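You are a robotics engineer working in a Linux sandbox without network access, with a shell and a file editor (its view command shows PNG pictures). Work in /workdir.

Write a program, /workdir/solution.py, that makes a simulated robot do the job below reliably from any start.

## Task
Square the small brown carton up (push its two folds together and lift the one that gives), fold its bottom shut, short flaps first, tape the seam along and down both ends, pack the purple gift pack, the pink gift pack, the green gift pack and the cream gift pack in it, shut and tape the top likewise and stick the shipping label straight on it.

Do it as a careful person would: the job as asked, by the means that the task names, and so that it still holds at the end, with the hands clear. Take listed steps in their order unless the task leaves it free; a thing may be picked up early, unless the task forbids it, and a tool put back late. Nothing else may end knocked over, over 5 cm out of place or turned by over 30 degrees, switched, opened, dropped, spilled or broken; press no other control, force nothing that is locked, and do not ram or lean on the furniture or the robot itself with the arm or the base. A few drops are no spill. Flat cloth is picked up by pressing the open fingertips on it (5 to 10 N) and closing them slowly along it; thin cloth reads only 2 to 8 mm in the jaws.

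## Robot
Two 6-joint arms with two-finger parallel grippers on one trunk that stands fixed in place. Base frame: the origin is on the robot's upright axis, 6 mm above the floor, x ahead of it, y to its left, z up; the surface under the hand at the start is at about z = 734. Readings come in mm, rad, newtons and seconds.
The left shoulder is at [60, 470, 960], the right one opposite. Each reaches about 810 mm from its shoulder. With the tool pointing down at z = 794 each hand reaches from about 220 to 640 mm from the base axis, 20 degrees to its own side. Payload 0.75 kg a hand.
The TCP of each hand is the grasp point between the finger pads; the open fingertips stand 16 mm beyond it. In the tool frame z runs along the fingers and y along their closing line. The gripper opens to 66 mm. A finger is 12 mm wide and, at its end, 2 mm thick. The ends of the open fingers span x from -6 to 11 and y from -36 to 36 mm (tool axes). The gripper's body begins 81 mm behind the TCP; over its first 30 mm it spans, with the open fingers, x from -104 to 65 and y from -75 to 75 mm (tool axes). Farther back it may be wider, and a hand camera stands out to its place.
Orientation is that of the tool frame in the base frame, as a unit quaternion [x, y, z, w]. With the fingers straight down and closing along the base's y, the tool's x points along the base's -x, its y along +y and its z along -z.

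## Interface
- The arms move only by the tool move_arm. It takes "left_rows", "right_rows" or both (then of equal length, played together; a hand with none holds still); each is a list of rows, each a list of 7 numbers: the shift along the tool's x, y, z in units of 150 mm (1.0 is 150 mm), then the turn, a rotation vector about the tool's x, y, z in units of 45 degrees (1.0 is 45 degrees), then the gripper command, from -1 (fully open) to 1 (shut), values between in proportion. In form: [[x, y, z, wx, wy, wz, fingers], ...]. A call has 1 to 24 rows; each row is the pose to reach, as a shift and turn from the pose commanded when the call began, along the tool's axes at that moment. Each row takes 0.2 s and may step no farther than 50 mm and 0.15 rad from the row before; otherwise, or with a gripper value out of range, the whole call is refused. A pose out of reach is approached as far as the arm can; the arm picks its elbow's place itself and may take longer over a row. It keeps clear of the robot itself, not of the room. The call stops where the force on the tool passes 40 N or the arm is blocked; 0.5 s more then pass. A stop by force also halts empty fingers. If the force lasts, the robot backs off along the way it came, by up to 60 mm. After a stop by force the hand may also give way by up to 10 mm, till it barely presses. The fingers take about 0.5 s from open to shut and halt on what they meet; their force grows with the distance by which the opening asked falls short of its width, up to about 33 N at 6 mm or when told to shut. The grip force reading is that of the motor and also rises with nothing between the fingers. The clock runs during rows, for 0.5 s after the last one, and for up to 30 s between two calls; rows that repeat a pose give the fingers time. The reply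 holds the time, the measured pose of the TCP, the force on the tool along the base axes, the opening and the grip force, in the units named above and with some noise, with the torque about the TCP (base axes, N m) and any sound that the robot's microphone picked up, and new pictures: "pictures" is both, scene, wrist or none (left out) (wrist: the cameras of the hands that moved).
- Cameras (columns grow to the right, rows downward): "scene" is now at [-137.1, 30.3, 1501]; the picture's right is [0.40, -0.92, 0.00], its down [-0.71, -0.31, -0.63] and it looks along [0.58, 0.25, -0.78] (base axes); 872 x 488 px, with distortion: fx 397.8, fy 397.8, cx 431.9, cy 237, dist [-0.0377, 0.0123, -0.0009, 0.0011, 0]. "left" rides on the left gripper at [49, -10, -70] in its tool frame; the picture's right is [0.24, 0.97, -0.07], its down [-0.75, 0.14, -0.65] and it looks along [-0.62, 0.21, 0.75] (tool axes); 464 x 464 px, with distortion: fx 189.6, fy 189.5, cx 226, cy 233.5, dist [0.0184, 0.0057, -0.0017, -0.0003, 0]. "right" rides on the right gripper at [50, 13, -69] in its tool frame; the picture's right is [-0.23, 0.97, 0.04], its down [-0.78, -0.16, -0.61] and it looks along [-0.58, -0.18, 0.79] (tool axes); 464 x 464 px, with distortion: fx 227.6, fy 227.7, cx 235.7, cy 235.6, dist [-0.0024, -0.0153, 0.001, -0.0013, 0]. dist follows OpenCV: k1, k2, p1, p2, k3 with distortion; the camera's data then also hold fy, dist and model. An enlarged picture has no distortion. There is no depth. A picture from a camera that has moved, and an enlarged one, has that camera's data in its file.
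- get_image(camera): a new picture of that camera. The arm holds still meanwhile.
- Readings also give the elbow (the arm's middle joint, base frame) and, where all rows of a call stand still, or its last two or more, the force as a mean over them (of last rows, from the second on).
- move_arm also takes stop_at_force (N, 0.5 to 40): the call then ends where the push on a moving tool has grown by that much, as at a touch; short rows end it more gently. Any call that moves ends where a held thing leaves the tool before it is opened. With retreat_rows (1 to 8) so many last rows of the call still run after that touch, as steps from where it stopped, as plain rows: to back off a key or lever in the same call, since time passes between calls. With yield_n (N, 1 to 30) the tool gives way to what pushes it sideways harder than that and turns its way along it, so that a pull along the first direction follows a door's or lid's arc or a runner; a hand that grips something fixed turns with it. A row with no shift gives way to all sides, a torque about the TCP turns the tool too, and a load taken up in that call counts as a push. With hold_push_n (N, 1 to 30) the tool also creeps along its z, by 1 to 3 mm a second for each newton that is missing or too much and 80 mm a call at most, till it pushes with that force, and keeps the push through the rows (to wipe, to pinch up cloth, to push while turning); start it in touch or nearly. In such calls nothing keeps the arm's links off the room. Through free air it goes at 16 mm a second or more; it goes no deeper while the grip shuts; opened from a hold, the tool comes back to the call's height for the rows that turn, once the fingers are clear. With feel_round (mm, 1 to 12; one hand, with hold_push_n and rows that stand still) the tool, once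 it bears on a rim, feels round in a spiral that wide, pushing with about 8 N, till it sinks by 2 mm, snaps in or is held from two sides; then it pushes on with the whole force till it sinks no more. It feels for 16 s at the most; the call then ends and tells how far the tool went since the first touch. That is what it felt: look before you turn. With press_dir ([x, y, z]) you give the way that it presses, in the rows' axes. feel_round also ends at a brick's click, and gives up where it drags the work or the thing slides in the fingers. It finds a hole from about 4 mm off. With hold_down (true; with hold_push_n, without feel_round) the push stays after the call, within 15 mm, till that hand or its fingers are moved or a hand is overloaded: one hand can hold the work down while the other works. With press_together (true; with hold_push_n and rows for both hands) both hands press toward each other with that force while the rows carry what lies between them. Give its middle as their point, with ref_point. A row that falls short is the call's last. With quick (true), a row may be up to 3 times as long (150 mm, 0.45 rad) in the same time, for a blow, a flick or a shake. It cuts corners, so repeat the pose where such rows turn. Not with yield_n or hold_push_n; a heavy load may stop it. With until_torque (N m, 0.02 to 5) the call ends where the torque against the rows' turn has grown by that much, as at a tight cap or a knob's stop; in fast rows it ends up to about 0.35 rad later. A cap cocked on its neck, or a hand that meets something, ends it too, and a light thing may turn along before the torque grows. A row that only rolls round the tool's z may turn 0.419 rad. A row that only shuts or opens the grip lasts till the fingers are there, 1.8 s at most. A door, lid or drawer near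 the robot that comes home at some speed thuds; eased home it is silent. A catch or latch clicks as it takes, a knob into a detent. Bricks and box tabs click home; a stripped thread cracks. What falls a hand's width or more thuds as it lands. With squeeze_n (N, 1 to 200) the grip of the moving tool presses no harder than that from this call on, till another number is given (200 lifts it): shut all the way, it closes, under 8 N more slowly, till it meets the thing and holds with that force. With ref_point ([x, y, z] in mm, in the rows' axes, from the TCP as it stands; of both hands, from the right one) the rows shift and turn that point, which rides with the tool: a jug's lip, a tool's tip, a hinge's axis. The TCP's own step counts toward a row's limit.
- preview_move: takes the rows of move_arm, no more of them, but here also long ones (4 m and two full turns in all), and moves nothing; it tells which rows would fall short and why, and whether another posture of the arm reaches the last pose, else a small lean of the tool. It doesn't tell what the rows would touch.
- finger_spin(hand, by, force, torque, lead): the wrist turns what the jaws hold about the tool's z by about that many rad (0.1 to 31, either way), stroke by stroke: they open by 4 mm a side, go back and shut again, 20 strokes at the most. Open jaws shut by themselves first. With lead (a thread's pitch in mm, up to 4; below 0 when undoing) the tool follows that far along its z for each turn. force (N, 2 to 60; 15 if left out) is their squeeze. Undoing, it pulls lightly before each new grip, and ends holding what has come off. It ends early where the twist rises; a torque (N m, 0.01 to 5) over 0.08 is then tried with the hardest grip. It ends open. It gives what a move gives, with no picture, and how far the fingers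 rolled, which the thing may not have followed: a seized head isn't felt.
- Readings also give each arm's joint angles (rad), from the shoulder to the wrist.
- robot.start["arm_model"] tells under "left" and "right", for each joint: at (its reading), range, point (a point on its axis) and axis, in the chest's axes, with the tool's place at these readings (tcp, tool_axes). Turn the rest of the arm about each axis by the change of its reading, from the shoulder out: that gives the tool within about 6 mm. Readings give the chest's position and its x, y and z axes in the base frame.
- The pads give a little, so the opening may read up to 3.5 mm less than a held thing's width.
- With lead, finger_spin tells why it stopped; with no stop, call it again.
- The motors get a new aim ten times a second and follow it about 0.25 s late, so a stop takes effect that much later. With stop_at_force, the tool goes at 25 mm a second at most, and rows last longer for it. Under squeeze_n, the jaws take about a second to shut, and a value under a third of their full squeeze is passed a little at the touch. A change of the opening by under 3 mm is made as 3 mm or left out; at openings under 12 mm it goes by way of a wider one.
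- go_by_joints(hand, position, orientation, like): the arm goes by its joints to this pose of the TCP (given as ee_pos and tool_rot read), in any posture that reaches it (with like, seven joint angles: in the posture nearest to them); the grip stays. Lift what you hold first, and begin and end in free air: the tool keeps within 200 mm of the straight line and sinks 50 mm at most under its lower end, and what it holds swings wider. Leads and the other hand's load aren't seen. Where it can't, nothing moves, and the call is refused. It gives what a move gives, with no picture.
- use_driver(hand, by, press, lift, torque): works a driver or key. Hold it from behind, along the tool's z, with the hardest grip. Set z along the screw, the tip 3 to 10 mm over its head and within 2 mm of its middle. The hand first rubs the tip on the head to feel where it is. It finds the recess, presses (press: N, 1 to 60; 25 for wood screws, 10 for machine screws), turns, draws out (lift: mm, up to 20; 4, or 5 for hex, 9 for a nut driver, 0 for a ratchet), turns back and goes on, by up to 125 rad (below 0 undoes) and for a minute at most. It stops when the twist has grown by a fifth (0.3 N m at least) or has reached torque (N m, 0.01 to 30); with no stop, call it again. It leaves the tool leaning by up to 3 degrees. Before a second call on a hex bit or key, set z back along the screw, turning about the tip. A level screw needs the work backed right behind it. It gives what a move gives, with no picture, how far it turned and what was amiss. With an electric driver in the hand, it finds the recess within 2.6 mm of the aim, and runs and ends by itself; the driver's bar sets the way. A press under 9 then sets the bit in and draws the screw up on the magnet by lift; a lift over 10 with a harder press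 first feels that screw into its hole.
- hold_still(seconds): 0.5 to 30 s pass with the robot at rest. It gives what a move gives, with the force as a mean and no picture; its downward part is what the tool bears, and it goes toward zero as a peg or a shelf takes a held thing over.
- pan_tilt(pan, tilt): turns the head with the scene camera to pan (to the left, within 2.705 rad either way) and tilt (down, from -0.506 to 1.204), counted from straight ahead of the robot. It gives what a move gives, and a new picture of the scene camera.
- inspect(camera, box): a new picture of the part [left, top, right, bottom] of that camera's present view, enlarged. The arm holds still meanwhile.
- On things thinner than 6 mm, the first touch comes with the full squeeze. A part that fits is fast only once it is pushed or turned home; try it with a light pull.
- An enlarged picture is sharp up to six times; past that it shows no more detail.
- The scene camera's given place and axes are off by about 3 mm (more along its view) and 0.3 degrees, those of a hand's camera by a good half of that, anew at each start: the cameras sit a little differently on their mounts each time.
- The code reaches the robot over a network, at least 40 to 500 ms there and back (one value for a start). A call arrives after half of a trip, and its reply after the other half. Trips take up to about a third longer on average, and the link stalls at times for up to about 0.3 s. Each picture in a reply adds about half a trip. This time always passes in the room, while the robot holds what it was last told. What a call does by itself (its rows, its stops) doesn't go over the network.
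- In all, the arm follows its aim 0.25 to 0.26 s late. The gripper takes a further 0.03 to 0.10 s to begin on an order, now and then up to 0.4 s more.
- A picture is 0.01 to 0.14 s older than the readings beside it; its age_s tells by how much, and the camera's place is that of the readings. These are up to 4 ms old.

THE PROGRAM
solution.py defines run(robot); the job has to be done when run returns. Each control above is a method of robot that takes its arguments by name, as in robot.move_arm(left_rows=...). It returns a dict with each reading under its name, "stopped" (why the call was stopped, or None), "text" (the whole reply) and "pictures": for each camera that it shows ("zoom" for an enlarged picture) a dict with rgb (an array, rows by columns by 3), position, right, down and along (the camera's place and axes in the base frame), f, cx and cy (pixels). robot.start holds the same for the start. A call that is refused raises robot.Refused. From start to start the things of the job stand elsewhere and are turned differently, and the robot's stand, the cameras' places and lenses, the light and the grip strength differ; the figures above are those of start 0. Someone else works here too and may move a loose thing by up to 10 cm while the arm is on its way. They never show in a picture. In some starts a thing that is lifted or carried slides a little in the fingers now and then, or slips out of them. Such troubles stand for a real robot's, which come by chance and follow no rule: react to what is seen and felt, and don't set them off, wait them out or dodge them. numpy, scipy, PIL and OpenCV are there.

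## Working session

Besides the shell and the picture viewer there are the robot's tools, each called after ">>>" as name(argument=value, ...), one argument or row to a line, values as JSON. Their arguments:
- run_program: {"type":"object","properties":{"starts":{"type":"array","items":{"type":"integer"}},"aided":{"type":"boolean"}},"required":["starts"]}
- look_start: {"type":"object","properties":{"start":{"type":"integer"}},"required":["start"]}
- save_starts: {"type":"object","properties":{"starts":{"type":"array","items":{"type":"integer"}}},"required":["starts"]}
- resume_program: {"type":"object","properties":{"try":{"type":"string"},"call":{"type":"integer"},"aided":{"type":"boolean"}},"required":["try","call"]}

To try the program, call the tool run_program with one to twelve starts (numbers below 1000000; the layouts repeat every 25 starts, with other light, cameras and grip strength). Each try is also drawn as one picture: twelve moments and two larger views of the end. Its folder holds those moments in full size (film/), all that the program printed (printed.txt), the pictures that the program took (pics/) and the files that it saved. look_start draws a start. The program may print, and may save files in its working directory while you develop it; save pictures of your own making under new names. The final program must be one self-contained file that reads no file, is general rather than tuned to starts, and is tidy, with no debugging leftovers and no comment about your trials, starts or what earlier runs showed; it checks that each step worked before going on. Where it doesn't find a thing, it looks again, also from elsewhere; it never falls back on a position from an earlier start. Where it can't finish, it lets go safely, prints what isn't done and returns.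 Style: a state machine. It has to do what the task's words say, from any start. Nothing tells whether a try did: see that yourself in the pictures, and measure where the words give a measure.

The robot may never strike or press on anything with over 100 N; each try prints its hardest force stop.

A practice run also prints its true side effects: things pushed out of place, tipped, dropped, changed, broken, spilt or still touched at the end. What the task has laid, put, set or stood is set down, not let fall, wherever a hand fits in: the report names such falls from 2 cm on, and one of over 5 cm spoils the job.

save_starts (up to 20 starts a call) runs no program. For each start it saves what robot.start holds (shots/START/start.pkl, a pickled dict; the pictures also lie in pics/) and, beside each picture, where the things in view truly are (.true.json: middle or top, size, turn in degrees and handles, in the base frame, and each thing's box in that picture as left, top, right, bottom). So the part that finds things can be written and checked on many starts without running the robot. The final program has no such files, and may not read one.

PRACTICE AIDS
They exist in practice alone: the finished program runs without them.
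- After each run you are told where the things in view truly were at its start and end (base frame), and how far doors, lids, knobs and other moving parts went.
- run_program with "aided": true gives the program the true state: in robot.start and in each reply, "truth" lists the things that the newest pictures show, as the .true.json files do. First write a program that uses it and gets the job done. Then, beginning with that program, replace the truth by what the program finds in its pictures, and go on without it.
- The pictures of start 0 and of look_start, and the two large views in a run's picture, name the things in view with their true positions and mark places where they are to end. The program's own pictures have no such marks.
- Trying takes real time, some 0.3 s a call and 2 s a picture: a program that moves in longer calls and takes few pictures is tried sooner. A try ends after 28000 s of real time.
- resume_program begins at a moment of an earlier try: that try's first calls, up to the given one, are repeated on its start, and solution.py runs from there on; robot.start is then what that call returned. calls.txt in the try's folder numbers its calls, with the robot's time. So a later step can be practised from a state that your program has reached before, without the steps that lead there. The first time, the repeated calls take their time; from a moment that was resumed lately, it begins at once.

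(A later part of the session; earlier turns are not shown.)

```bash
cd /workdir && cat src/e_finding.py src/f_bench.py
```

```text
# ---------------------------------------------------------------- finding things

def ramp(values, low, high):
    return np.clip((values - low) / (high - low), 0, 1).astype(np.float32)


def likely(view, places, image, share=0.4):
    """Those places round which the image is strong."""
    strength = view.at(view.pixels(places), cv2.GaussianBlur(image, (0, 0), 12 * view.scale(places.mean(0))))
    return places[strength >= share * strength.max()]


def slide(views, shape, frame, reaches=(7.0, 4.0, 2.0, 1.2), rise=0.01):
    """Refine the place and the turn of a rigid thing that stands level, and its height within about `rise` mm."""
    def placed(numbers):
        return frame.turned(Z, numbers[3]).shifted(numbers[:3])

    numbers, share = fit(views, lambda n: moved(placed(n), shape), (0, 0, 0, 0), (15, 15, rise, 10), reaches)
    return placed(numbers), share


def white_tone(view, table):
    """The tone of white paper, from the brightest things at the back of the bench."""
    tones = view.at(view.pixels(grid(250, 400, 8) + (720, 50, table)), cv2.GaussianBlur(view.tones, (0, 0), 1.0))
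    return np.median(tones[tones[:, 0] >= np.percentile(tones[:, 0], 92)], axis=0)


def likeness(view, tone, spread):
    apart = (cv2.GaussianBlur(view.tones, (0, 0), 1.2) - tone) / spread
    return np.exp(-0.5 * (apart ** 2).sum(-1)).astype(np.float32)


def dark_lines(view, places):
    """An image that is strong near thin dark lines, such as slots and print."""
    patch = np.ones((2 * round(6 * view.scale(places.mean(0))) + 1,) * 2, np.uint8)
    lines = cv2.morphologyEx(cv2.GaussianBlur(view.tones[..., 0], (0, 0), 0.6), cv2.MORPH_BLACKHAT, patch)
    return 0.15 + ramp(cv2.dilate(lines, patch), 0.08, 0.3)


def find_flat_carton(view, white, places):
    brown = likeness(view, white + (-0.5, 0.25, 0.33), (0.3, 0.15, 0.14))
    slots = np.array([(x, -50, 8) for x in (-125, -100, -75, 75, 100, 125)])
    paint = [(grid(120, 180, 30) - 85 * Y, brown), (slots, dark_lines(view, places))]
    shape = Carton.lying(Pose(), 2).blocks()
    _, base = search(view, shape, places, range(-48, 49, 4), 12, paint)
    return search(view, shape, grid(10, 10, 5) + base.p, base.yaw + np.arange(-4, 4.1), 5, paint)


def find_pack(view, tone, size, places, printed):
    suits = likeness(view, tone, (0.2, 0.12, 0.08))
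    around = np.array([*[(x, y, 0) for x in (-40, 0, 40) for y in (-45, 45)], (-90, 0, 0), (90, 0, 0)])
    paint = [(grid(56, 16, 16), suits), (around, 1 - suits), *[(grid(36, 4, 6), dark_lines(view, places))] * printed]
    return search(view, Pack(Pose(), size).shape, likely(view, places, suits, 0.2), range(-90, 90, 9), 6, paint)


def measure_pack(view, pack, table):
    """The true place and size of a pack that lies flat on the table, and the share of its edges found."""
    def build(numbers):
        return Pack(level(*numbers[:2], table + numbers[5], numbers[2]), numbers[3:])

    def refined(along, longer):
        guess = (*(pack.top @ (along * X))[:2], pack.top.yaw, *(pack.size + longer * X))
        return fit([view], lambda n: replace(build(n), size=n[3:] - 2 * Z).blocks(), guess, (15, 15, 10, 5, 2, 2), (10, 7, 4, 2, 1.2))

    numbers, share = max((refined(*start) for start in itertools.product((-7, 0, 7), repeat=2)), key=lambda found: found[1])
    return build(numbers), share


def find_tumbled_pack(view, pack, table):
    """A pack that may lie on its side, or partly or wholly on another, and the share of its edges found."""
    sight = (view.frame.p - pack.top.p) / (view.frame.p - pack.top.p)[2]

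    def refined(size, raised, aside, roll):
        top = pack.top.shifted(sight * (table + size[2] + raised - pack.top.p[2])) @ Pose(aside * Y, turn(X, roll))

        def build(numbers):
            return Pack(top @ Pose(numbers[:3], from_rotvec(np.radians(numbers[3:]))), size)

        free = 1.0 if raised else 0.05
        numbers, share = fit([view], lambda n: build(n).blocks(), np.zeros(6),
                             (15, 15, 8 * free, 10 * free, 8 * free, 10), (12, 9, 7, 4, 2, 1.2))
        sunk = max(0.0, table - 3 - lattice(build(numbers).blocks())[:, 2].min())
        return build(numbers), share - 0.08 * free - 0.03 * sunk

    poses = [(0, 0), (35, 0), *itertools.product((17,), (-20, 0, 20))]
    return max((refined(size, raised, aside, roll) for size in (pack.size, pack.size[[0, 2, 1]])
                for raised, roll in poses for aside in (-12, 0, 12)), key=lambda found: found[1])


def find_gun(view, places):
    red = ramp(view.tones[..., 1], 0.7, 1.2)
    return search(view, Gun.SHAPE, likely(view, places, red, 0.6), range(-180, 180, 5), 7, [(Gun.RED, red)])


def find_label(view, places):
    tones = cv2.GaussianBlur(view.tones, (0, 0), 1.0)
    middle = np.median(view.at(view.pixels(places))[:, 0])
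    white, dark = ramp(tones[..., 0], middle, middle + 0.4), ramp(tones[..., 0], middle, middle - 0.4)
    paint = [(Label.WHITE, white), (Label.DARK, dark)]
    return search(view, [*Label.EDGE, Label.FEEDER], likely(view, places, white), range(-48, 49, 8), 7, paint)


def label_stands_out(view, label):
    """How much brighter it is where the label would be than round that place."""
    inside, outside = (np.median(view.at(view.pixels(label @ points))[:, 0]) for points in (Label.WHITE, Label.DARK))
    return inside - outside


def find_stuck_label(view, place):
    """The label near its place on the lid, and the share of its edges found."""
    label = max((place.shifted(by) for by in grid(40, 40, 8)),
                key=lambda frame: view.at(view.pixels(frame @ grid(54, 36, 6)))[:, 0].mean())
    label, share = slide([view.unprinted(label.p)], Label.EDGE, label, (14, 9, 5, 3, 2))
    return label, share * (label_stands_out(view, label) > 0.25)


def find_lying_carton(views, base, reach):
    """The base and the corner angle of a half open carton near `base`, and the share of its edges found."""
    corners = range(2, 63, 6)
    for step in (10, 4):
        yaws = base.yaw + np.arange(-3, 4) * step / 2.5
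        found = [(*search(views[0], Carton.lying(Pose(), corner).blocks(), grid(reach, reach, step) + base.p, yaws, step), corner)
                 for corner in corners]
        _, base, corner = max(found, key=lambda f: f[0])
        reach, corners = 12, np.arange(max(2, corner - 4), corner + 5, 2)
    numbers, share = fit(views, lambda n: Carton.lying(level(*n[:4]), n[4]).blocks(),
                         (*base.p, base.yaw, corner), (10, 10, 0.2, 5, 5))
    return level(*numbers[:4]), numbers[4], share


def find_carton(views, guess, reach, loose):
    """A standing carton within `reach` mm of a guess, and the share of its edges found.

    The flaps numbered in `loose` are looked for anew; the others are about as in the guess."""
    view, frame = views[0], guess.frame
    corners = [guess.corner] if abs(guess.corner - 90) < 5 else np.arange(max(8, guess.corner - 30), guess.corner + 31, 5)
    for step in (8, 4) if reach > 30 else (4,):
        turns = round(reach / step / 1.5)
        found = [(*search(view, replace(guess, frame=Pose(), corner=corner).blocks(), grid(reach, reach, step) + frame.p,
                          frame.yaw + np.arange(-turns, turns + 1) * step / 2.5, step), corner) for corner in corners]
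        _, frame, corner = max(found, key=lambda f: f[0])
        reach, corners = 12, [c for c in corners if abs(c - corner) < 9]
    carton = replace(guess, frame=frame, corner=corner)
    for index in loose:
        carton = find_flap(view, carton, index)

    def build(numbers):
        return Carton(level(*numbers[:4]), numbers[4], tuple(numbers[5:9]), guess.lower, tuple(numbers[9:]))

    numbers, share = fit(views, lambda n: build(n).blocks(), (*frame.p, frame.yaw, corner, *carton.upper, *guess.tape),
                         (10, 10, 0.2, 5, 3, 2, 2, 2, 2, 5, 2)[:9 + len(guess.tape)])
    return build(numbers), share


def find_flap(view, carton, index):
    """The carton with one upper flap folded as far as the picture shows."""
    blurred = cv2.GaussianBlur(view.tones, (0, 0), 1.5 * view.scale(carton.frame.p))
    found = []
    for change in range(-45, 46, 3):
        trial = carton.folded({index: carton.upper[index] + change})
        blocks = trial.blocks()[:8]
        edges = Outline(view, [blocks[index]]).of([blocks[index]])
        edges = edges[view.sees(edges.mean(1), blocks)]
        found.append(((view.contrast(edges, blurred, 3.0) - 0.4).sum() / (len(edges) + 8) - 0.001 * abs(change), trial))
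    return max(found, key=lambda f: f[0])[1]


def find_held(views, shape, frame, pivot, spread):
    """A thing in a hand, which may have slid and turned about `pivot`: its frame and the share of its edges found."""
    def placed(numbers):
        return frame @ Pose.placing(pivot, pivot + numbers[:3], from_rotvec(np.radians(numbers[3:])))

    trials = [vec(x, 0, 0, 0, pitch, 0) for x in np.linspace(-2, 2, 5) * spread[0] for pitch in np.arange(-30, 45, 2.0)]
    scores = np.zeros(len(trials))
    for view in views:
        outline = Outline(view, moved(frame, shape))
        edges = np.array([outline.of(moved(placed(trial), shape)) for trial in trials])
        scores += view.contrast(edges, cv2.GaussianBlur(view.tones, (0, 0), 3.0), 3.0).sum(1)
    numbers, share = fit(views, lambda n: moved(placed(n), shape), trials[scores.argmax()], spread, (7, 5, 3, 2, 1.5))
    return placed(numbers), share


def find_band(view, gun):
    """How far along its roller's axis a held gun lies off, by the edges of its band of tape, and how plain these are."""
    spots = gun @ (np.linspace(0.6, 1, 9)[:, None, None] * Gun.ROLLER + np.arange(-80, 81)[:, None] * Z)
    warmth = view.at(view.pixels(spots))[..., 1:].sum(-1).mean(0)
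    scores = np.correlate(warmth, np.repeat((-1, 1, 0, 1, -1), (8, 8, 33, 8, 8)) / 16)
    return scores.argmax() - len(scores) // 2, scores.max()


def find_tape(view, face, places):
    """For places along a face's x axis: whether there is tape to the left of it, and whether to the right."""
    spots = face @ np.array([[(x, y, 0) for y in (-60, 60, -7, 7)] for x in places], float)
    warmth = view.at(view.pixels(spots), cv2.GaussianBlur(view.tones, (0, 0), 1.5))[..., 1:].sum(-1)
    card = np.median(warmth[:, :2], axis=0).max()
    return warmth[:, 2:] > card + 0.25


def camera_offset(arm, views):
    """How far a hand's camera truly sits from its given place, by the open fingers in views in the tool's frame."""
    edges = [piece for side in (1, -1) for piece in wire(arm.FINGER_EDGE * (1, side, 1))]
    return fit(views, lambda by: moved(Pose(-by), edges), (0, 0, 0), (2, 2, 2), (5, 3, 2, 1, 0.5))[0]


def wrist_errors(sightings, blocks):
    """For each sighting of one arm, the turns of the wrist's three joints that lay it on the things; they nearly agree."""
    def scores(sighting, trials, width):
        arm, motors, view = sighting
        _, fore, wrist, tool = arm.chain(motors)
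        axes = np.array([fore.R[:, 2], fore.R[:, 1], tool.R[:, 2]]) * arm.signs[3:, None]
        edges = Outline(view, blocks, 40.0).of(blocks) - wrist.p
        blurred, turns = cv2.GaussianBlur(view.tones, (0, 0), 2.0), Rotation.from_rotvec(trials @ axes).as_matrix()
        return np.concatenate([view.contrast(edges @ some[:, None] + wrist.p, blurred, width).mean(1) for some in np.array_split(turns, 20)])

    coarse, fine = (np.radians(list(itertools.product(step * np.arange(-n, n + 1), repeat=3))) for n, step in ((12, 1.25), (3, 0.5)))
    each = np.array([scores(sighting, coarse, 7.0) for sighting in sightings])
    nearly = sum(ndimage.maximum_filter(each.reshape(-1, 25, 25, 25), (1, size, size, size)) for size in (3, 5))
    near = np.abs(coarse - coarse[nearly.sum(0).argmax()]).max(1) < 0.05
    trials = coarse[(each * near).argmax(1)][:, None] + fine
    return [own[scores(sighting, own, 4.0).argmax()] for sighting, own in zip(sightings, trials)]


def calibrate(sightings, blocks):
    """The zero errors of the arms' joints, and the shift of the things, that make hand pictures match the things.

    A sighting is an arm, the readings of its joints, and a view taken at them. One that disagrees is left out."""
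    arms = list(dict.fromkeys(arm for arm, _, _ in sightings))
    mounts = [arm.forward(motors).inverse() @ view.frame for arm, motors, view in sightings]

    def build(numbers):
        errors = numbers[3:].reshape(-1, 6)
        for (arm, motors, view), mount, play in zip(sightings, mounts, errors[len(arms):]):
            view.frame = arm.forward(motors + errors[arms.index(arm)] + play) @ mount
        return moved(Pose(numbers[:3]), blocks)

    turns = [error for arm in arms for error in wrist_errors([sighting for sighting in sightings if sighting[0] is arm], blocks)]
    singly = np.concatenate([np.zeros(3 + 6 * len(arms)), *[(0, 0, 0, *error) for error in turns]])
    spread = np.r_[5, 5, 4, np.radians([1, 1, 1, 3, 3, 3] * len(arms) + [0.15, 0.15, 0.2, 0.3, 0.3, 0.3] * len(sightings))]
    numbers, share = fit([view for _, _, view in sightings], build, 0 * singly, spread, (12, 12, 9, 6, 4, 2.5, 2), singly)
    errors = numbers[3:].reshape(-1, 6)
    plays = np.linalg.norm(errors[len(arms):], axis=1)
    if plays.max() > 0.025 and len(sightings) > 3 * len(arms):
        build(0 * numbers)
        return calibrate([sighting for sighting, play in zip(sightings, plays) if play < plays.max()], blocks)
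    return dict(zip(arms, errors)), numbers[:3], share


class Eyes:
    """The cameras' pictures as views in the frame that the arms work in."""

    AHEAD, ASIDE = (0.0, 0.87), ((0.35, 0.8), (-0.35, 0.8))

    def __init__(self, rig):
        self.rig = rig
        self.shift = np.zeros(3)
        self.wide = None

    def view(self, picture):
        platform = moved(Pose(self.shift), Rig.PLATFORM)
        return View(picture, Pose(self.shift), [*platform, *self.rig.left.blocks(), *self.rig.right.blocks()])

    def scene(self, head=None):
        reply = self.rig.call("pan_tilt", pan=head[0], tilt=head[1]) if head else self.rig.call("get_image", camera="scene")
        self.wide = self.view(reply["pictures"]["scene"])
        return self.wide

    def close(self, blocks, margin=40.0):
        """An enlarged view of some cuboids."""
        corners = np.concatenate([CORNERS @ solid.T for solid in blocks])
        pixels, margin = self.wide.pixels(corners), margin * self.wide.scale(corners.mean(0))
        low = np.clip(pixels.min(0) - margin, 0, self.wide.size - 40)
        high = np.clip(pixels.max(0) + margin, low + 30, self.wide.size - 1)
        return self.view(self.rig.call("inspect", camera="scene", box=[int(v) for v in (*low, *high)])["pictures"]["zoom"])

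    def wrist(self, arm):
        picture = self.rig.call("get_image", camera=arm.side)["pictures"][arm.side]
        return View(picture, arm.pose @ Pose(arm.camera_offset) @ arm.reading.inverse(), arm.finger_blocks())

    def seek(self, name, finder):
        """What the finder finds in the scene; where it finds nothing, the head turns to look again."""
        found = finder(self.scene())
        for head in self.ASIDE:
            if found is None:
                found = finder(self.scene(head))
                self.scene(self.AHEAD)
        if found is None:
            raise Trouble(f"the {name} is not to be seen")
        return found


class Bench:
    """What is known of the bench and the things on it. The see_ methods bring it up to date."""

    USUAL_HEIGHT = 738.0
    SIDE_WALL = box((-400, 1000), (600, 700), (600, 1700))

    def __init__(self, eyes):
        self.eyes = eyes
        self.table, self.gape = self.USUAL_HEIGHT, 2.0
        self.white = self.base = self.carton = self.gun = self.label = None
        self.packs, self.pack_size = {}, Pack.SIZE

    def pack_blocks(self, but=None):
        return [solid for colour, pack in self.packs.items() if colour != but for solid in pack.blocks()]

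    def neighbours(self, pack=None):
        """Cuboids for all that stands round the carton, or round the pack of that colour."""
        blocks = [Rig.PLATFORM, self.SIDE_WALL, *self.pack_blocks(but=pack), *(self.carton.blocks() if pack else [])]
        if self.gun:
            blocks += moved(self.gun, Gun.BULK)
        if self.label:
            back_row = box((self.label.p[0] + 130, 1200), (-900, 900), (600, self.table + 330))
            blocks += [*moved(self.label, Label.FEEDER), back_row]
        return blocks

    def obstacles(self):
        top = box((100, 1000), (-900, 900), (600, self.table))
        return [top, *self.neighbours(), *(self.carton.blocks() if self.carton else [])]

    def roomiest(self, liked, frames, points, pack=None, ample=12):
        """Of the frames, the one nearest to `liked` that keeps these points of it clear of the neighbours."""
        neighbours = self.neighbours(pack)

        def merit(frame):
            room = distances(frame @ points, neighbours).min()
            return min(ample, room) - vec(*frame.gap(liked)) @ (0.1, 20)

        return max(frames, key=merit)

    def see_all(self, measure_table=False):
        self.see_flat_carton(measure_table)
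        self.pack_size = np.median([self.see_pack(colour).size for colour in Pack.TONES], axis=0)
        self.see_gun()
        self.see_label()

    def see_flat_carton(self, measure_table=False):
        def finder(view):
            places = grid(180, 240, 10) + (420, 90, self.table)
            for _ in range(4):
                base = find_flat_carton(view, self.white, places)[1]
                base, share = slide([self.eyes.close(moved(base, shape), 25)], shape, base, (10, 7, 4, 2, 1.2), 10 if measure_table else 0.1)
                if share > 0.43:
                    return base
                places = places[np.linalg.norm(places - base.p, axis=1) > 40]
            return None

        shape = Carton.lying(Pose(), self.gape).blocks()
        self.base = self.eyes.seek("flat carton", finder)
        self.carton, self.table = Carton.lying(self.base, self.gape), self.base.p[2]

    def see_lying_carton(self):
        for reach in (50, 130):
            view = self.eyes.close(Carton.lying(self.base, 25).blocks(), reach)
            base, corner, share = find_lying_carton([view], self.base, reach)
            if share > 0.4:
                self.base, self.gape, self.carton = base, corner, Carton.lying(base, corner)
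                return
        self.see_flat_carton()

    def see_carton(self, guess=None, loose=(), reach=24):
        guess = guess or self.carton
        carton, share = find_carton([self.eyes.close(guess.blocks(), reach)], guess, reach, loose)
        if share < 0.5:
            farther = find_carton([self.eyes.close(guess.blocks(), 120)], guess, 120, loose)
            carton, share = max((carton, share), farther, key=lambda found: found[1])
        if share < 0.4:
            raise Trouble("the carton does not look as it should")
        self.carton = carton
        return carton

    def see_one_of(self, *guesses):
        """Find the carton, which may be in any of these shapes; each comes with the flaps that may stand otherwise."""
        for reach in (24, 120):
            view = self.eyes.close([solid for guess, _ in guesses for solid in guess.blocks()], reach)
            carton, share = max((find_carton([view], guess, reach, loose) for guess, loose in guesses), key=lambda found: found[1])
            if share > 0.5:
                break
        return self.see_carton(carton)

    def pack_in(self, view, colour):
        """The pack as it lies on the bench, or None. Most likely it lies flat, print up; if it looks too long, it lies higher."""
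        places = grid(290, 420, 6) + (490, 230, self.table + self.pack_size[2])
        found = [(None, 0.4)]
        for printed, refine in ((True, measure_pack), (False, find_tumbled_pack)):
            score, top = find_pack(view.behind(self.carton.blocks()), self.white + Pack.TONES[colour], self.pack_size, places, printed)
            if score > 0.03:
                pack = Pack(top, self.pack_size)
                pack, share = refine(self.eyes.close(pack.blocks()).behind(self.carton.blocks()).unprinted(top.p), pack, self.table)
                if self.pack_size is Pack.SIZE or pack.size[0] < 1.03 * self.pack_size[0]:
                    found.append((pack, share))
            if found[-1][1] > 0.6:
                break
        return max(found, key=lambda f: f[1])[0]

    def see_pack(self, colour):
        self.packs[colour] = self.eyes.seek(f"{colour} gift pack", lambda view: self.pack_in(view, colour))
        return self.packs[colour]

    def see_gun(self):
        def finder(view):
            score, gun = find_gun(view, grid(250, 300, 6) + (480, -330, self.table + Gun.HEIGHT))
            gun, share = slide([self.eyes.close(moved(gun, Gun.BULK))], Gun.SHAPE, gun, (12, 7, 4, 2, 1.2))
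            return gun if score > 0.15 and share > 0.45 else None

        self.gun = self.eyes.seek("tape gun", finder)

    def see_label(self):
        def finder(view):
            score, label = find_label(view, grid(200, 300, 7) + (630, -200, self.table + Label.HEIGHT))
            label, share = slide([self.eyes.close(moved(label, Label.EDGE))], Label.EDGE, label)
            return label if score > 0.3 and share > 0.5 else None

        self.label = self.eyes.seek("shipping label", finder)

    def still_there(self, arm, shape, frame, rise=0.01):
        """Where the hand's own camera sees a thing that should lie at `frame`."""
        view = self.eyes.wrist(arm).unprinted(frame.p)
        tries = [(*slide([view], shape, frame @ Pose(by), (14, 10, 7, 4, 2, 2), rise), 0.14 * by.any()) for by in grid(100, 20, 20)]
        found, share, _ = max(tries, key=lambda t: t[1] - t[2])
        if share < 0.4 or found.gap(frame)[0] > 25:
            raise Trouble("a thing is no longer where it was")
        return found
```

```bash
cd /workdir && sed -n 1,440p src/g_job.py
```

```text
# ---------------------------------------------------------------- the job

class Job:
    """The state machine. A state does one step, checks it and gives the next state."""

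    OPENING, SQUARING, BOTTOM_UP, UPRIGHT, LABELLING = (380, 90), (380, 10, 0), (395, -25, 65), (384, 14, 65), (384, 85, 100)
    SHEET = lattice([box((-137, 137), (-292, 122), (5, 5))])
    OPENING_ROOM = np.concatenate([SHEET, lattice([box((-25, 15), (130, 175), (35, 35)), box((-30, 20), (-358, -300), (55, 55))])])
    LABEL_PLACE = Pose((0, -40, 0))
    SLOTS = {"purple": (51, 0, 14), "pink": (-9, 1, 8), "green": (59, 0, 17), "cream": (-1, 1, 8)}
    TRIES = 5

    def __init__(self, robot):
        self.rig = Rig(robot, self.obstacles)
        self.eyes = Eyes(self.rig)
        self.bench = Bench(self.eyes)
        self.left, self.right = self.rig.arms
        self.sides = ((self.left, 1), (self.right, -1))
        self.gun_home = self.gun_place = self.gun_grip = self.label_grip = self.way_back = None
        self.push_height, self.gun_sag, self.piles = 8.0, 0.0, [0.0, 0.0]
        self.to_do = ["square the carton up", "shut and tape its bottom", *(f"pack the {c} gift pack" for c in self.SLOTS),
                      "shut and tape its top", "stick the label on"]
        self.state = self.again = self.survey
        self.failures = collections.Counter()

    def run(self):
        while self.state:
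            self.step()
        if self.to_do:
            print("Not done: " + "; ".join(self.to_do) + ".")

    def step(self):
        """Run one state. After trouble, let go and take the job up at `self.again`."""
        state = self.again = self.state
        try:
            self.state = state()
        except (Trouble, ArithmeticError, LookupError, ValueError, cv2.error) as trouble:
            print(f"{state.__name__}: {trouble}")
            self.failures[state.__name__, len(self.to_do)] += 1
            self.state = self.again if max(self.failures.values()) < self.TRIES else None
            self.let_go()

    def let_go(self):
        """Put back what the hands hold and draw them back, but for a hand that the next state needs as it is."""
        rig = self.rig
        busy = {self.take_gun: self.left, self.stick_label: self.right}.get(self.state)
        for arm in (arm for arm in (self.right, self.left) if arm is not busy):
            try:
                if arm.held and (arm.width > 15 or self.label_grip):
                    self.lay_gun_down() if arm.load else self.lay_back(arm)
                arm.held, arm.load = [], 0.0
                if arm.width > 0.8 or self.label_grip:
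                    rig.fingers([arm], max(OPEN, opening(arm.width + 25)), squeeze_n=200)
                if arm.pose.p[2] < self.bench.table + 300:
                    rig.move({arm: arm.pose.shifted(25 * Z - 50 * arm.pose.R[:, 2])}, mm=10)
                rig.park(arm)
            except Trouble as trouble:
                print(f"letting go: {trouble}")
                self.failures["let_go", len(self.to_do)] += 1
                if max(self.failures.values()) < self.TRIES:
                    return self.let_go()
                self.state = None

    def setbacks(self, *states):
        """How often these states have failed since something was last ticked off."""
        return sum(self.failures[state.__name__, len(self.to_do)] for state in states)

    def obstacles(self):
        return self.bench.obstacles()

    def station(self, place):
        """The carton as it is, moved to a place of work."""
        carton = self.bench.carton
        return replace(carton, frame=level(*place[:2], carton.frame.p[2], place[2]))

    def both(self, pose, *steps):
        """Ways for both hands, from a function of the hand's side (1 is left) and a step's numbers."""
        return {arm: [pose(side, *step) for step in steps] for arm, side in self.sides}

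    def look(self, arm, camera, target):
        """A view of a target by a hand's camera, from a given place."""
        poses = [Pose.placing((50, 0, -70), camera, aim(target - camera, x=Z) @ turn(Z, roll) @ turn(Y, tilt))
                 for tilt in (8, 20, 35, 50) for roll in range(0, 360, 45)]
        self.rig.fingers([arm], OPEN)
        self.rig.begin(arm, *([pose] for pose in poses if self.rig.clearance(arm, [pose], self.obstacles(), arm.width).min() > 25))
        return self.eyes.wrist(arm)

    def drag(self, frame, there, middle, spread, check):
        """Slide the carton from one frame to another, under two fingertips on either side of its point `middle`."""
        rig = self.rig

        def way(side, nearer):
            axes = aim(-Z * cos(10) - side * Y * sin(10), x=-X)
            return [frame.toward(there, part) @ Pose.placing(TIP, middle + vec(-nearer, side * spread, height), axes)
                    for part, height in ((0, 60), (0, 15), (0, -7), (0.5, -7), (1, -7), (1, 60))]

        rig.fingers(rig.arms, SHUT)
        ways = {arm: rig.begin(arm, *(way(side, nearer) for nearer in (0, 30, 60, 85)), ample=0.04) for arm, side in self.sides}
        check()
        rig.move({arm: way[1] for arm, way in ways.items()})
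        rig.move({arm: way[2] for arm, way in ways.items()}, mm=4)
        outward = {arm: unit(way[4].p - way[2].p + Z) @ unit(way[3].p - arm.shoulder) for arm, way in ways.items()}
        deeper = {arm: np.clip((21 - arm.force[2]) / 2.5, -2, 7) - 2 * outward[arm] for arm in rig.arms}
        rig.move({arm: [pose.shifted(-deeper[arm] * Z) for pose in way[2:-1]] for arm, way in ways.items()}, mm=7, onward=True)
        lag = np.mean([arm.goal.p - arm.pose.p for arm in rig.arms], axis=0) * (X + Y)
        rig.move({arm: arm.goal.shifted(lag) for arm in rig.arms}, mm=7, onward=True)
        rig.move({arm: way[-1] for arm, way in ways.items()})

    def slide_carton(self, place):
        """Slide the shut carton to a place of work, unless it is there."""
        carton, there = self.bench.see_carton(), self.station(place)
        if vec(*carton.frame.gap(there.frame)) @ (1, 150) > 45:
            self.drag(carton.seam, there.seam, (0, 0, 0), 72, self.check_unmoved)
            self.bench.carton = there
            self.rig.park(self.left, self.right)
            if vec(*self.bench.see_carton().frame.gap(there.frame)) @ (1, 100) > 50:
                raise Trouble("the carton did not slide with the hands")

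    def check_unmoved(self, slack=4):
        before = self.bench.carton.frame
        if self.bench.see_carton().frame.gap(before)[0] > slack:
            raise Trouble("the carton has been moved")

    def check_pinch(self, *arms):
        if not all(1 < arm.width < 5 for arm in arms):
            raise Trouble("a flap is not between the fingers")

    # ------------------------------------------------------------ getting ready

    def survey(self):
        bench = self.bench
        for arm in self.rig.arms:
            self.rig.move({arm: arm.pose.shifted(Z * max(0.0, 950 - arm.pose.p[2]))}, grip=OPEN)
            self.rig.park(arm)
        bench.table = bench.USUAL_HEIGHT
        bench.white = white_tone(self.eyes.scene(Eyes.AHEAD), bench.table)
        bench.see_all(measure_table=True)
        return self.calibrate_arms

    def calibrate_arms(self):
        """Each hand looks at the things from four sides, which tells where it truly is."""
        rig, bench = self.rig, self.bench
        self.again = self.survey
        shots = []
        for arm, side in ((self.left, 1), (self.right, -1)):
            own = []
            for bearing, slant, roll in ((60, 35, 180), (100, 35, 90), (75, 45, 0), (35, 35, -80)):
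                ahead = turn(Z, -side * bearing)[:, 0]
                axes = aim(ahead * sin(slant) - Z * cos(slant), x=ahead) @ turn(Z, side * roll)
                camera = bench.carton.frame.p - 370 * axes[:, 2]
                rig.begin(arm, *([Pose.placing((50, 0, -70), camera + back * unit(arm.shoulder - camera), axes @ turn(Y, 25))]
                                 for back in (0, 50, 100, -50)))
                own.append((arm.motors, rig.call("get_image", camera=arm.side)["pictures"][arm.side], arm.finger_blocks()))
            rig.park(arm)
            arm.camera_offset = camera_offset(arm, [View(picture, arm.forward(q).inverse()) for q, picture, _ in own])
            shots += [(arm, q, View(picture, Pose(arm.forward(q).R @ arm.camera_offset), fingers)) for q, picture, fingers in own]
        things = [*bench.carton.blocks(), *bench.pack_blocks(), *moved(bench.gun, Gun.SHAPE),
                  *moved(bench.label, [*Label.EDGE, Label.FEEDER])]
        zeros, shift, share = calibrate(shots, things)
        before = bench.base
        bench.see_flat_carton()
        if share < 0.5 - 0.03 * sum(self.failures.values()) or bench.base.gap(before)[0] > 3:
            raise Trouble("the hands' pictures do not agree with the scene")
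        for arm, zero in zeros.items():
            arm.zero = zero
        bench.base, self.eyes.shift = bench.base.shifted(shift), self.eyes.shift + shift
        bench.table += shift[2]
        return self.clear_gun

    def clear_gun(self):
        """Lay the tape gun farther off until its last use, if it would cramp the right hand."""
        bench = self.bench

        def cramping():
            bench.see_gun()
            return distances(vec(*self.BOTTOM_UP[:2], bench.gun.p[2])[None], moved(bench.gun, Gun.BULK)).min() < 158

        if cramping():
            self.grasp_gun()
            liked = self.gun_home.shifted(-130 * Y)
            self.gun_place = bench.roomiest(liked, [liked.shifted(by) for by in grid(50, 30, 10)], lattice(Gun.BULK), ample=30)
            self.lay_gun_down()
            self.rig.park(self.right)
            if cramping():
                raise Trouble("the tape gun did not get out of the way")
        return self.clear_packs

    def clear_packs(self):
        """Move aside any pack that would cramp the work on the carton, or lie out of sight behind it."""
        bench = self.bench
        bench.see_all()
        upright = Carton(level(*self.UPRIGHT[:2], bench.table + Carton.LID, self.UPRIGHT[2]), upper=(0, 0, -28, -28)).blocks()
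        for colour in sorted(bench.packs, key=lambda c: bench.packs[c].top.p[1]):
            pack = bench.packs[colour].blocks()
            cramping = distances(self.opening_place() @ self.OPENING_ROOM, pack).min() < 6 or distances(lattice(pack), upright).min() < 90
            if cramping or self.eyes.wide.sees(lattice(pack), upright).mean() < 0.6:
                self.move_aside(colour)
        return self.place_carton

    def move_aside(self, colour):
        bench = self.bench
        self.take_pack(colour)
        pack = bench.packs[colour]
        way = [pack.top.inverse() @ pose for pose in self.way_back]
        room = np.concatenate([lattice(pack.shape), way[-1] @ self.left.points(66)])
        liked = level(400, 440, bench.table + pack.size[2], pack.top.yaw + wrapped(90 - pack.top.yaw, 180))
        there = bench.roomiest(liked, [liked.shifted(by) for by in grid(150, 70, 10)], room, colour, ample=25)
        self.way_back = [there @ pose for pose in way]
        bench.packs[colour] = replace(pack, top=there)
        self.let_go()
        if bench.see_pack(colour).top.gap(there)[0] > 30:
            raise Trouble(f"the {colour} gift pack did not get out of the way")

    def opening_place(self, allowed=lambda frame: True):
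        """The place for the flat carton where the hands have most room beside its folds."""
        liked = level(*self.OPENING, self.bench.table)
        frames = [liked.shifted(by).turned(Z, yaw) for by in grid(30, 80, 10) for yaw in range(-4, 13, 4)]
        return self.bench.roomiest(liked, [self.bench.base, *filter(allowed, frames)], self.OPENING_ROOM)

    # ------------------------------------------------------------ squaring the carton up

    def place_carton(self):
        """Slide the flat carton to its place, in stages if the straight way is barred."""
        bench, sheet = self.bench, self.SHEET
        for last in (False, False, False, True):
            base, neighbours = bench.base, bench.neighbours()
            least = min(5, distances(base @ sheet, neighbours).min())
            there = self.opening_place(lambda frame: distances(base.toward(frame, 0.5) @ sheet, neighbours).min() >= least)
            slack = 40 if last else 20 if distances(base @ self.OPENING_ROOM, neighbours).min() > 7 else 6
            if np.abs(there @ sheet - base @ sheet).max() < slack:
                return self.open_carton
            self.again = self.clear_packs
            self.drag(base, there, (-35, -85, 10), 160, self.check_flat_carton)
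            self.rig.park(self.left, self.right)
            bench.see_all()
        raise Trouble("the carton does not slide with the hands")

    def check_flat_carton(self):
        bench = self.bench
        seen, share = slide([self.eyes.close(bench.carton.blocks())], Carton.lying(Pose(), bench.gape).blocks(), bench.base)
        if share < 0.35 or seen.gap(bench.base)[0] > 4:
            raise Trouble("the carton has been moved")

    def open_carton(self):
        """Push the right fold, at the height of its crease, against the left hand, and lift it as it gives."""
        rig, bench, left, right = self.rig, self.bench, self.left, self.right
        self.again = self.check_opened
        along = bench.base.R[:, 1]

        def tip(side, at, lean):
            return Pose.placing((2, -2 * side, 16), at, aim(-Z * cos(lean) - side * along * sin(lean), y=along))

        def beside(side, height):
            return tip(side, bench.base @ (-5, 219 * side - 86, height), 23 + 5 * side)

        def edge():
            return right.pose @ (2, 2, 16)

        for arm, way in self.both(beside, (90,), (0,)).items():
            rig.begin(arm, way)
        rig.move(self.both(beside, (50,)), grip=SHUT)
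        self.check_flat_carton()
        rig.move(self.both(beside, (18,)), mm=12)
        for arm in (left, right):
            if not rig.touch(arm, -40 * Z) or abs((arm.pose @ TIP)[2] - bench.table) > 9:
                self.again = self.survey if self.setbacks(self.open_carton) == 1 else self.check_opened
                raise Trouble("a fingertip did not come down on the bench")
        ajar = max(0.0, bench.gape - 4)
        start = edge() + Z * (self.push_height + Carton.SHORT * sin(ajar))
        rig.play({left: [left.command.shifted(-4 * Z)]})
        rig.move({right: [tip(-1, start - 5 * along, 24), tip(-1, start + 2 * along - 2 * Z, 24)]}, mm=3)
        for _ in range(17):
            if -right.force @ along < 11:
                rig.play({right: [right.command.shifted(3 * along + 0.4 * Z * (start - edge()))]})
        if not 12 < (edge() - start) @ along < 42:
            self.push_height -= 1.0
            raise Trouble("the hands did not meet the folds")
        crease, radius, arc = edge() + Carton.SHORT * (along * cos(ajar) - Z * sin(ajar)) - 6 * Z, Carton.SHORT - 8, []
        rig.play({right: [right.command.shifted((Z + 0.4 * along) * lift) for lift in (8, 16, 22, 26)]})
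        for angle in np.linspace(10 + ajar, 74, 9):
            spoke = Z * sin(angle) - along * cos(angle)
            arc.append(tip(-1, crease + radius * spoke, 24))
            rig.play({right: right.commands(arc[-1:])})
            radius += np.clip((right.force @ spoke - np.interp(angle, (18, 42), (20, 10))) / 3, -3, 4)
            if np.linalg.norm(edge() - crease) > Carton.SHORT + 8 or -right.force @ along > 34:
                self.push_height += 1.0
                break
        down = arc[:1:-1] if len(arc) > 6 else [arc[-1].shifted(-2.5 * len(arc) * along), arc[0].shifted(-5 * along)]
        rig.move({right: [*down, down[-1].shifted(10 * Z - 45 * along), down[-1].shifted(90 * Z - 60 * along)]}, mm=20)
        rig.move({left: left.pose.shifted(100 * Z + 20 * along)})
        return self.check_opened

    def check_opened(self):
        self.rig.park(self.left, self.right)
        self.bench.see_lying_carton()
        self.again = self.clear_packs
        if self.bench.carton.corner < 12:
            raise Trouble("the carton has not opened")
        return self.stand_carton

    def stand_carton(self):
        """Pinch the raised fold, and roll the carton onto its top flaps."""
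        rig, bench, right = self.rig, self.bench, self.right
        self.again = self.check_opened
        across, along = bench.base.R.T[:2]
        corner = bench.carton.corner
        low = bench.base @ (0, 120, Carton.CARD)
        raised = low - Carton.LONG * along + Carton.SHORT * (Z * sin(corner) - along * cos(corner))

        def fork(at, slope, deep, over=0):
            ahead, up = along * cos(slope) - Z * sin(slope), along * sin(slope) + Z * cos(slope)
            return Pose.placing(TIP, at + deep * ahead + over * up - 20 * across, aim(ahead * cos(20) + across * sin(20), y=up))

        def sheet(roll, slope, lift):
            middle = low - 205 * cos(slope) * along + Z * (lift + 205 * sin(slope) + 133 * sin(roll) * cos(slope))
            return Pose(middle, turn(across, -slope) @ aim(Z * sin(roll) - across * cos(roll), y=along))

        grip = sheet(0, 20, 0).inverse() @ fork(low, 20, -368)
        rolling = [sheet(*step) @ grip for step in ((0, 20, 0), (20, 14, 12), (45, 8, 15), (70, 3, 15), (90, 0, 15), (90, 0, -5))]
        for slope in (28, 35, 42, 48, 55):
            entry = [fork(raised, slope, -60, 5), fork(raised, slope, 0, 10), fork(raised, slope, 30, slope / 2.7), rolling[0]]
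            if rig.clearance(right, entry, bench.neighbours(), 66).min() > 6:
                break
        rig.fingers([right], OPEN)
        rig.begin(right, entry + rolling)
        rig.move({right: entry}, mm=15)
        rig.fingers([right], SHUT)
        if not 4 < right.width < 16:
            raise Trouble("the fold is not between the fingers")
        self.again = self.check_standing
        bench.carton = Carton(sheet(90, 0, 0).shifted(-20 * across), 25.0)
        rig.move({right: rolling[1:]}, mm=10, rad=0.08)
        rig.move({right: rolling[-1].shifted(5 * Z)}, mm=0.5, ease=OPEN)
        rig.move({right: right.pose.shifted(30 * Z - 90 * along)}, mm=10)
        return self.check_standing

    def check_standing(self):
        self.again = self.check_opened
        self.rig.park(self.left, self.right)
        self.bench.see_carton(reach=64)
        return self.square_carton

    def square_carton(self):
        """With a short flap in each hand, bend the corners past square and back."""
        rig, bench = self.rig, self.bench
        self.again = self.check_standing
        carton, there = bench.carton, self.station(self.SQUARING)
        steps = [*[(0, carton.corner, out) for out in (110, 95, 55, 67)], (0.5, max(60, carton.corner), 67),
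                 (1, 95, 67), (1, 136, 67), (1, 96, 67), (1, 96, 53)]
        rig.fingers(rig.arms, opening(min(40, 97 * sin(carton.corner))))
        ways = {arm: rig.begin(arm, *([Carton(carton.frame.toward(there.frame, part), corner).pinch(arm.side, -12, out, facing, lean)
                                       for part, corner, out in steps] for lean in (0, 8, -8, 16, -16)), ample=0.04)
                for arm, facing in self.sides}
        self.check_unmoved()
        rig.move({arm: way[1] for arm, way in ways.items()})
        rig.move({arm: way[2] for arm, way in ways.items()}, mm=8)
        rig.fingers(rig.arms, SHUT)
        self.check_pinch(*rig.arms)
        bench.carton = replace(there, corner=80.0)
        for part in (slice(3, 7), slice(7, 8), slice(8, 9)):
            rig.move({arm: way[part] for arm, way in ways.items()}, mm=12, rad=0.09)
        self.check_pinch(*rig.arms)
        rig.fingers(rig.arms, opening(40))
        bench.see_carton(Carton(there.frame))
        return self.fold_bottom_short_flaps

    # ------------------------------------------------------------ folding

    def fold_bottom_short_flaps(self):
        """Push both short flaps right in against the walls, so that they spring back no higher than level."""
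        rig, carton = self.rig, self.bench.carton
        self.again = self.turn_carton

        def pad(side, fold, width=4.0, out=None):
            tilt = np.interp(fold, (0, 90, 100, 120, 140, 160), (0, -30, -30, -12, 0, 8))
            return carton.pad("left" if side > 0 else "right", fold, out or np.interp(fold, (90, 150), (57, 50)),
                              3 - 24 * side, side, tilt, -side * min(fold, 140) / 7, width)

        if max(carton.upper[:2]) > 25:
            carton = self.carry(self.SQUARING)
            rig.fingers(rig.arms, opening(40))
            for arm, way in self.both(pad, (-10, 40, 120), (100, 40)).items():
                rig.begin(arm, way)
        self.bench.carton = carton.folded({0: 90, 1: 90})
        rig.move(self.both(pad, *[(fold, 40) for fold in range(-10, 101, 10)]), mm=8)
        rig.move(self.both(pad, (110, 20), (120,)), mm=4, ease=SHUT)
        rig.move(self.both(pad, (130,), (143,), (156,), (168,), (175,)), mm=6)
        for _ in range(6):
            if (self.right.force - self.left.force) @ Y < 44:
                rig.play({arm: [arm.command.shifted(3 * side * Y)] for arm, side in self.sides})
        rig.move(self.both(pad, (140,), (115,), (90,), (30, 4, 130)))
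        return self.turn_carton

    def carry(self, place):
        """Take the carton to a place of work by a long flap, and look at it there."""
        rig, left, carton, there = self.rig, self.left, self.bench.carton, self.station(place)

        def pinch(part, out, facing, lean):
            return replace(carton, frame=carton.frame.toward(there.frame, part)).pinch("back", 30, out, facing, lean, max(0, carton.upper[3]))

        rig.fingers([left], opening(40))
        way = rig.begin(left, *([pinch(*step, facing, lean) for step in ((0, 130), (0, 50), (0.5, 52), (1, 50), (1, 130))]
                                for lean in (-30, -22, -38) for facing in (1, -1)), ample=0.04)
        rig.move({left: way[1]}, mm=15)
        rig.fingers([left], SHUT)
        self.check_pinch(left)
        self.bench.carton = there
        rig.move({left: way[2:4]}, mm=12, rad=0.08)
        rig.fingers([left], opening(40))
        rig.move({left: [way[4], way[4].shifted(150 * Y)]})
        if abs(wrapped(self.bench.see_carton(loose=(0, 1)).frame.yaw - there.frame.yaw)) > 8:
            raise Trouble("the carton did not turn with the hand")
        return self.bench.carton

    def turn_carton(self):
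        """Turn the carton so that each hand faces a long flap, and the head sees how the short ones stand."""
        self.rig.park(self.left, self.right)
        if max(self.bench.see_carton(loose=(2, 3, 0, 1)).upper[2:]) < 25:
            carton = self.carry(self.BOTTOM_UP)
            self.again = self.fold_bottom_short_flaps
            if min(carton.upper[:2]) < 82 or abs(carton.corner - 90) > 6:
                raise Trouble("the short flaps do not stay down")
        self.tick("square the carton up")
        return self.fold_bottom_long_flaps

    def fold_bottom_long_flaps(self):
        """Each hand folds a long flap with one finger while the other backs the wall."""
        rig, left, right, carton = self.rig, self.left, self.right, self.bench.carton
        self.again = self.turn_carton
        outward = carton.frame.R[:, 0]
        rig.fingers(rig.arms, OPEN)
        ways = {}
        for arm, side, sign in ((left, "back", 1), (right, "front", -1)):
            options = [[carton.fork(side, fold, 52, 0, facing, swing=swing) for fold in (-10, 0, 15, 30, 45, 60, 75, 90, 96)]
                       for swing in (0, 12, -12) for facing in (1, -1)]
            ways[arm] = rig.begin(arm, *([way[0].shifted(50 * sign * outward + 15 * Z), *way] for way in options))
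        rig.move({arm: way[1] for arm, way in ways.items()}, mm=15)
        self.bench.carton = carton.folded({2: 30, 3: 30})
        rig.move({arm: way[2:] for arm, way in ways.items()}, mm=5)
```

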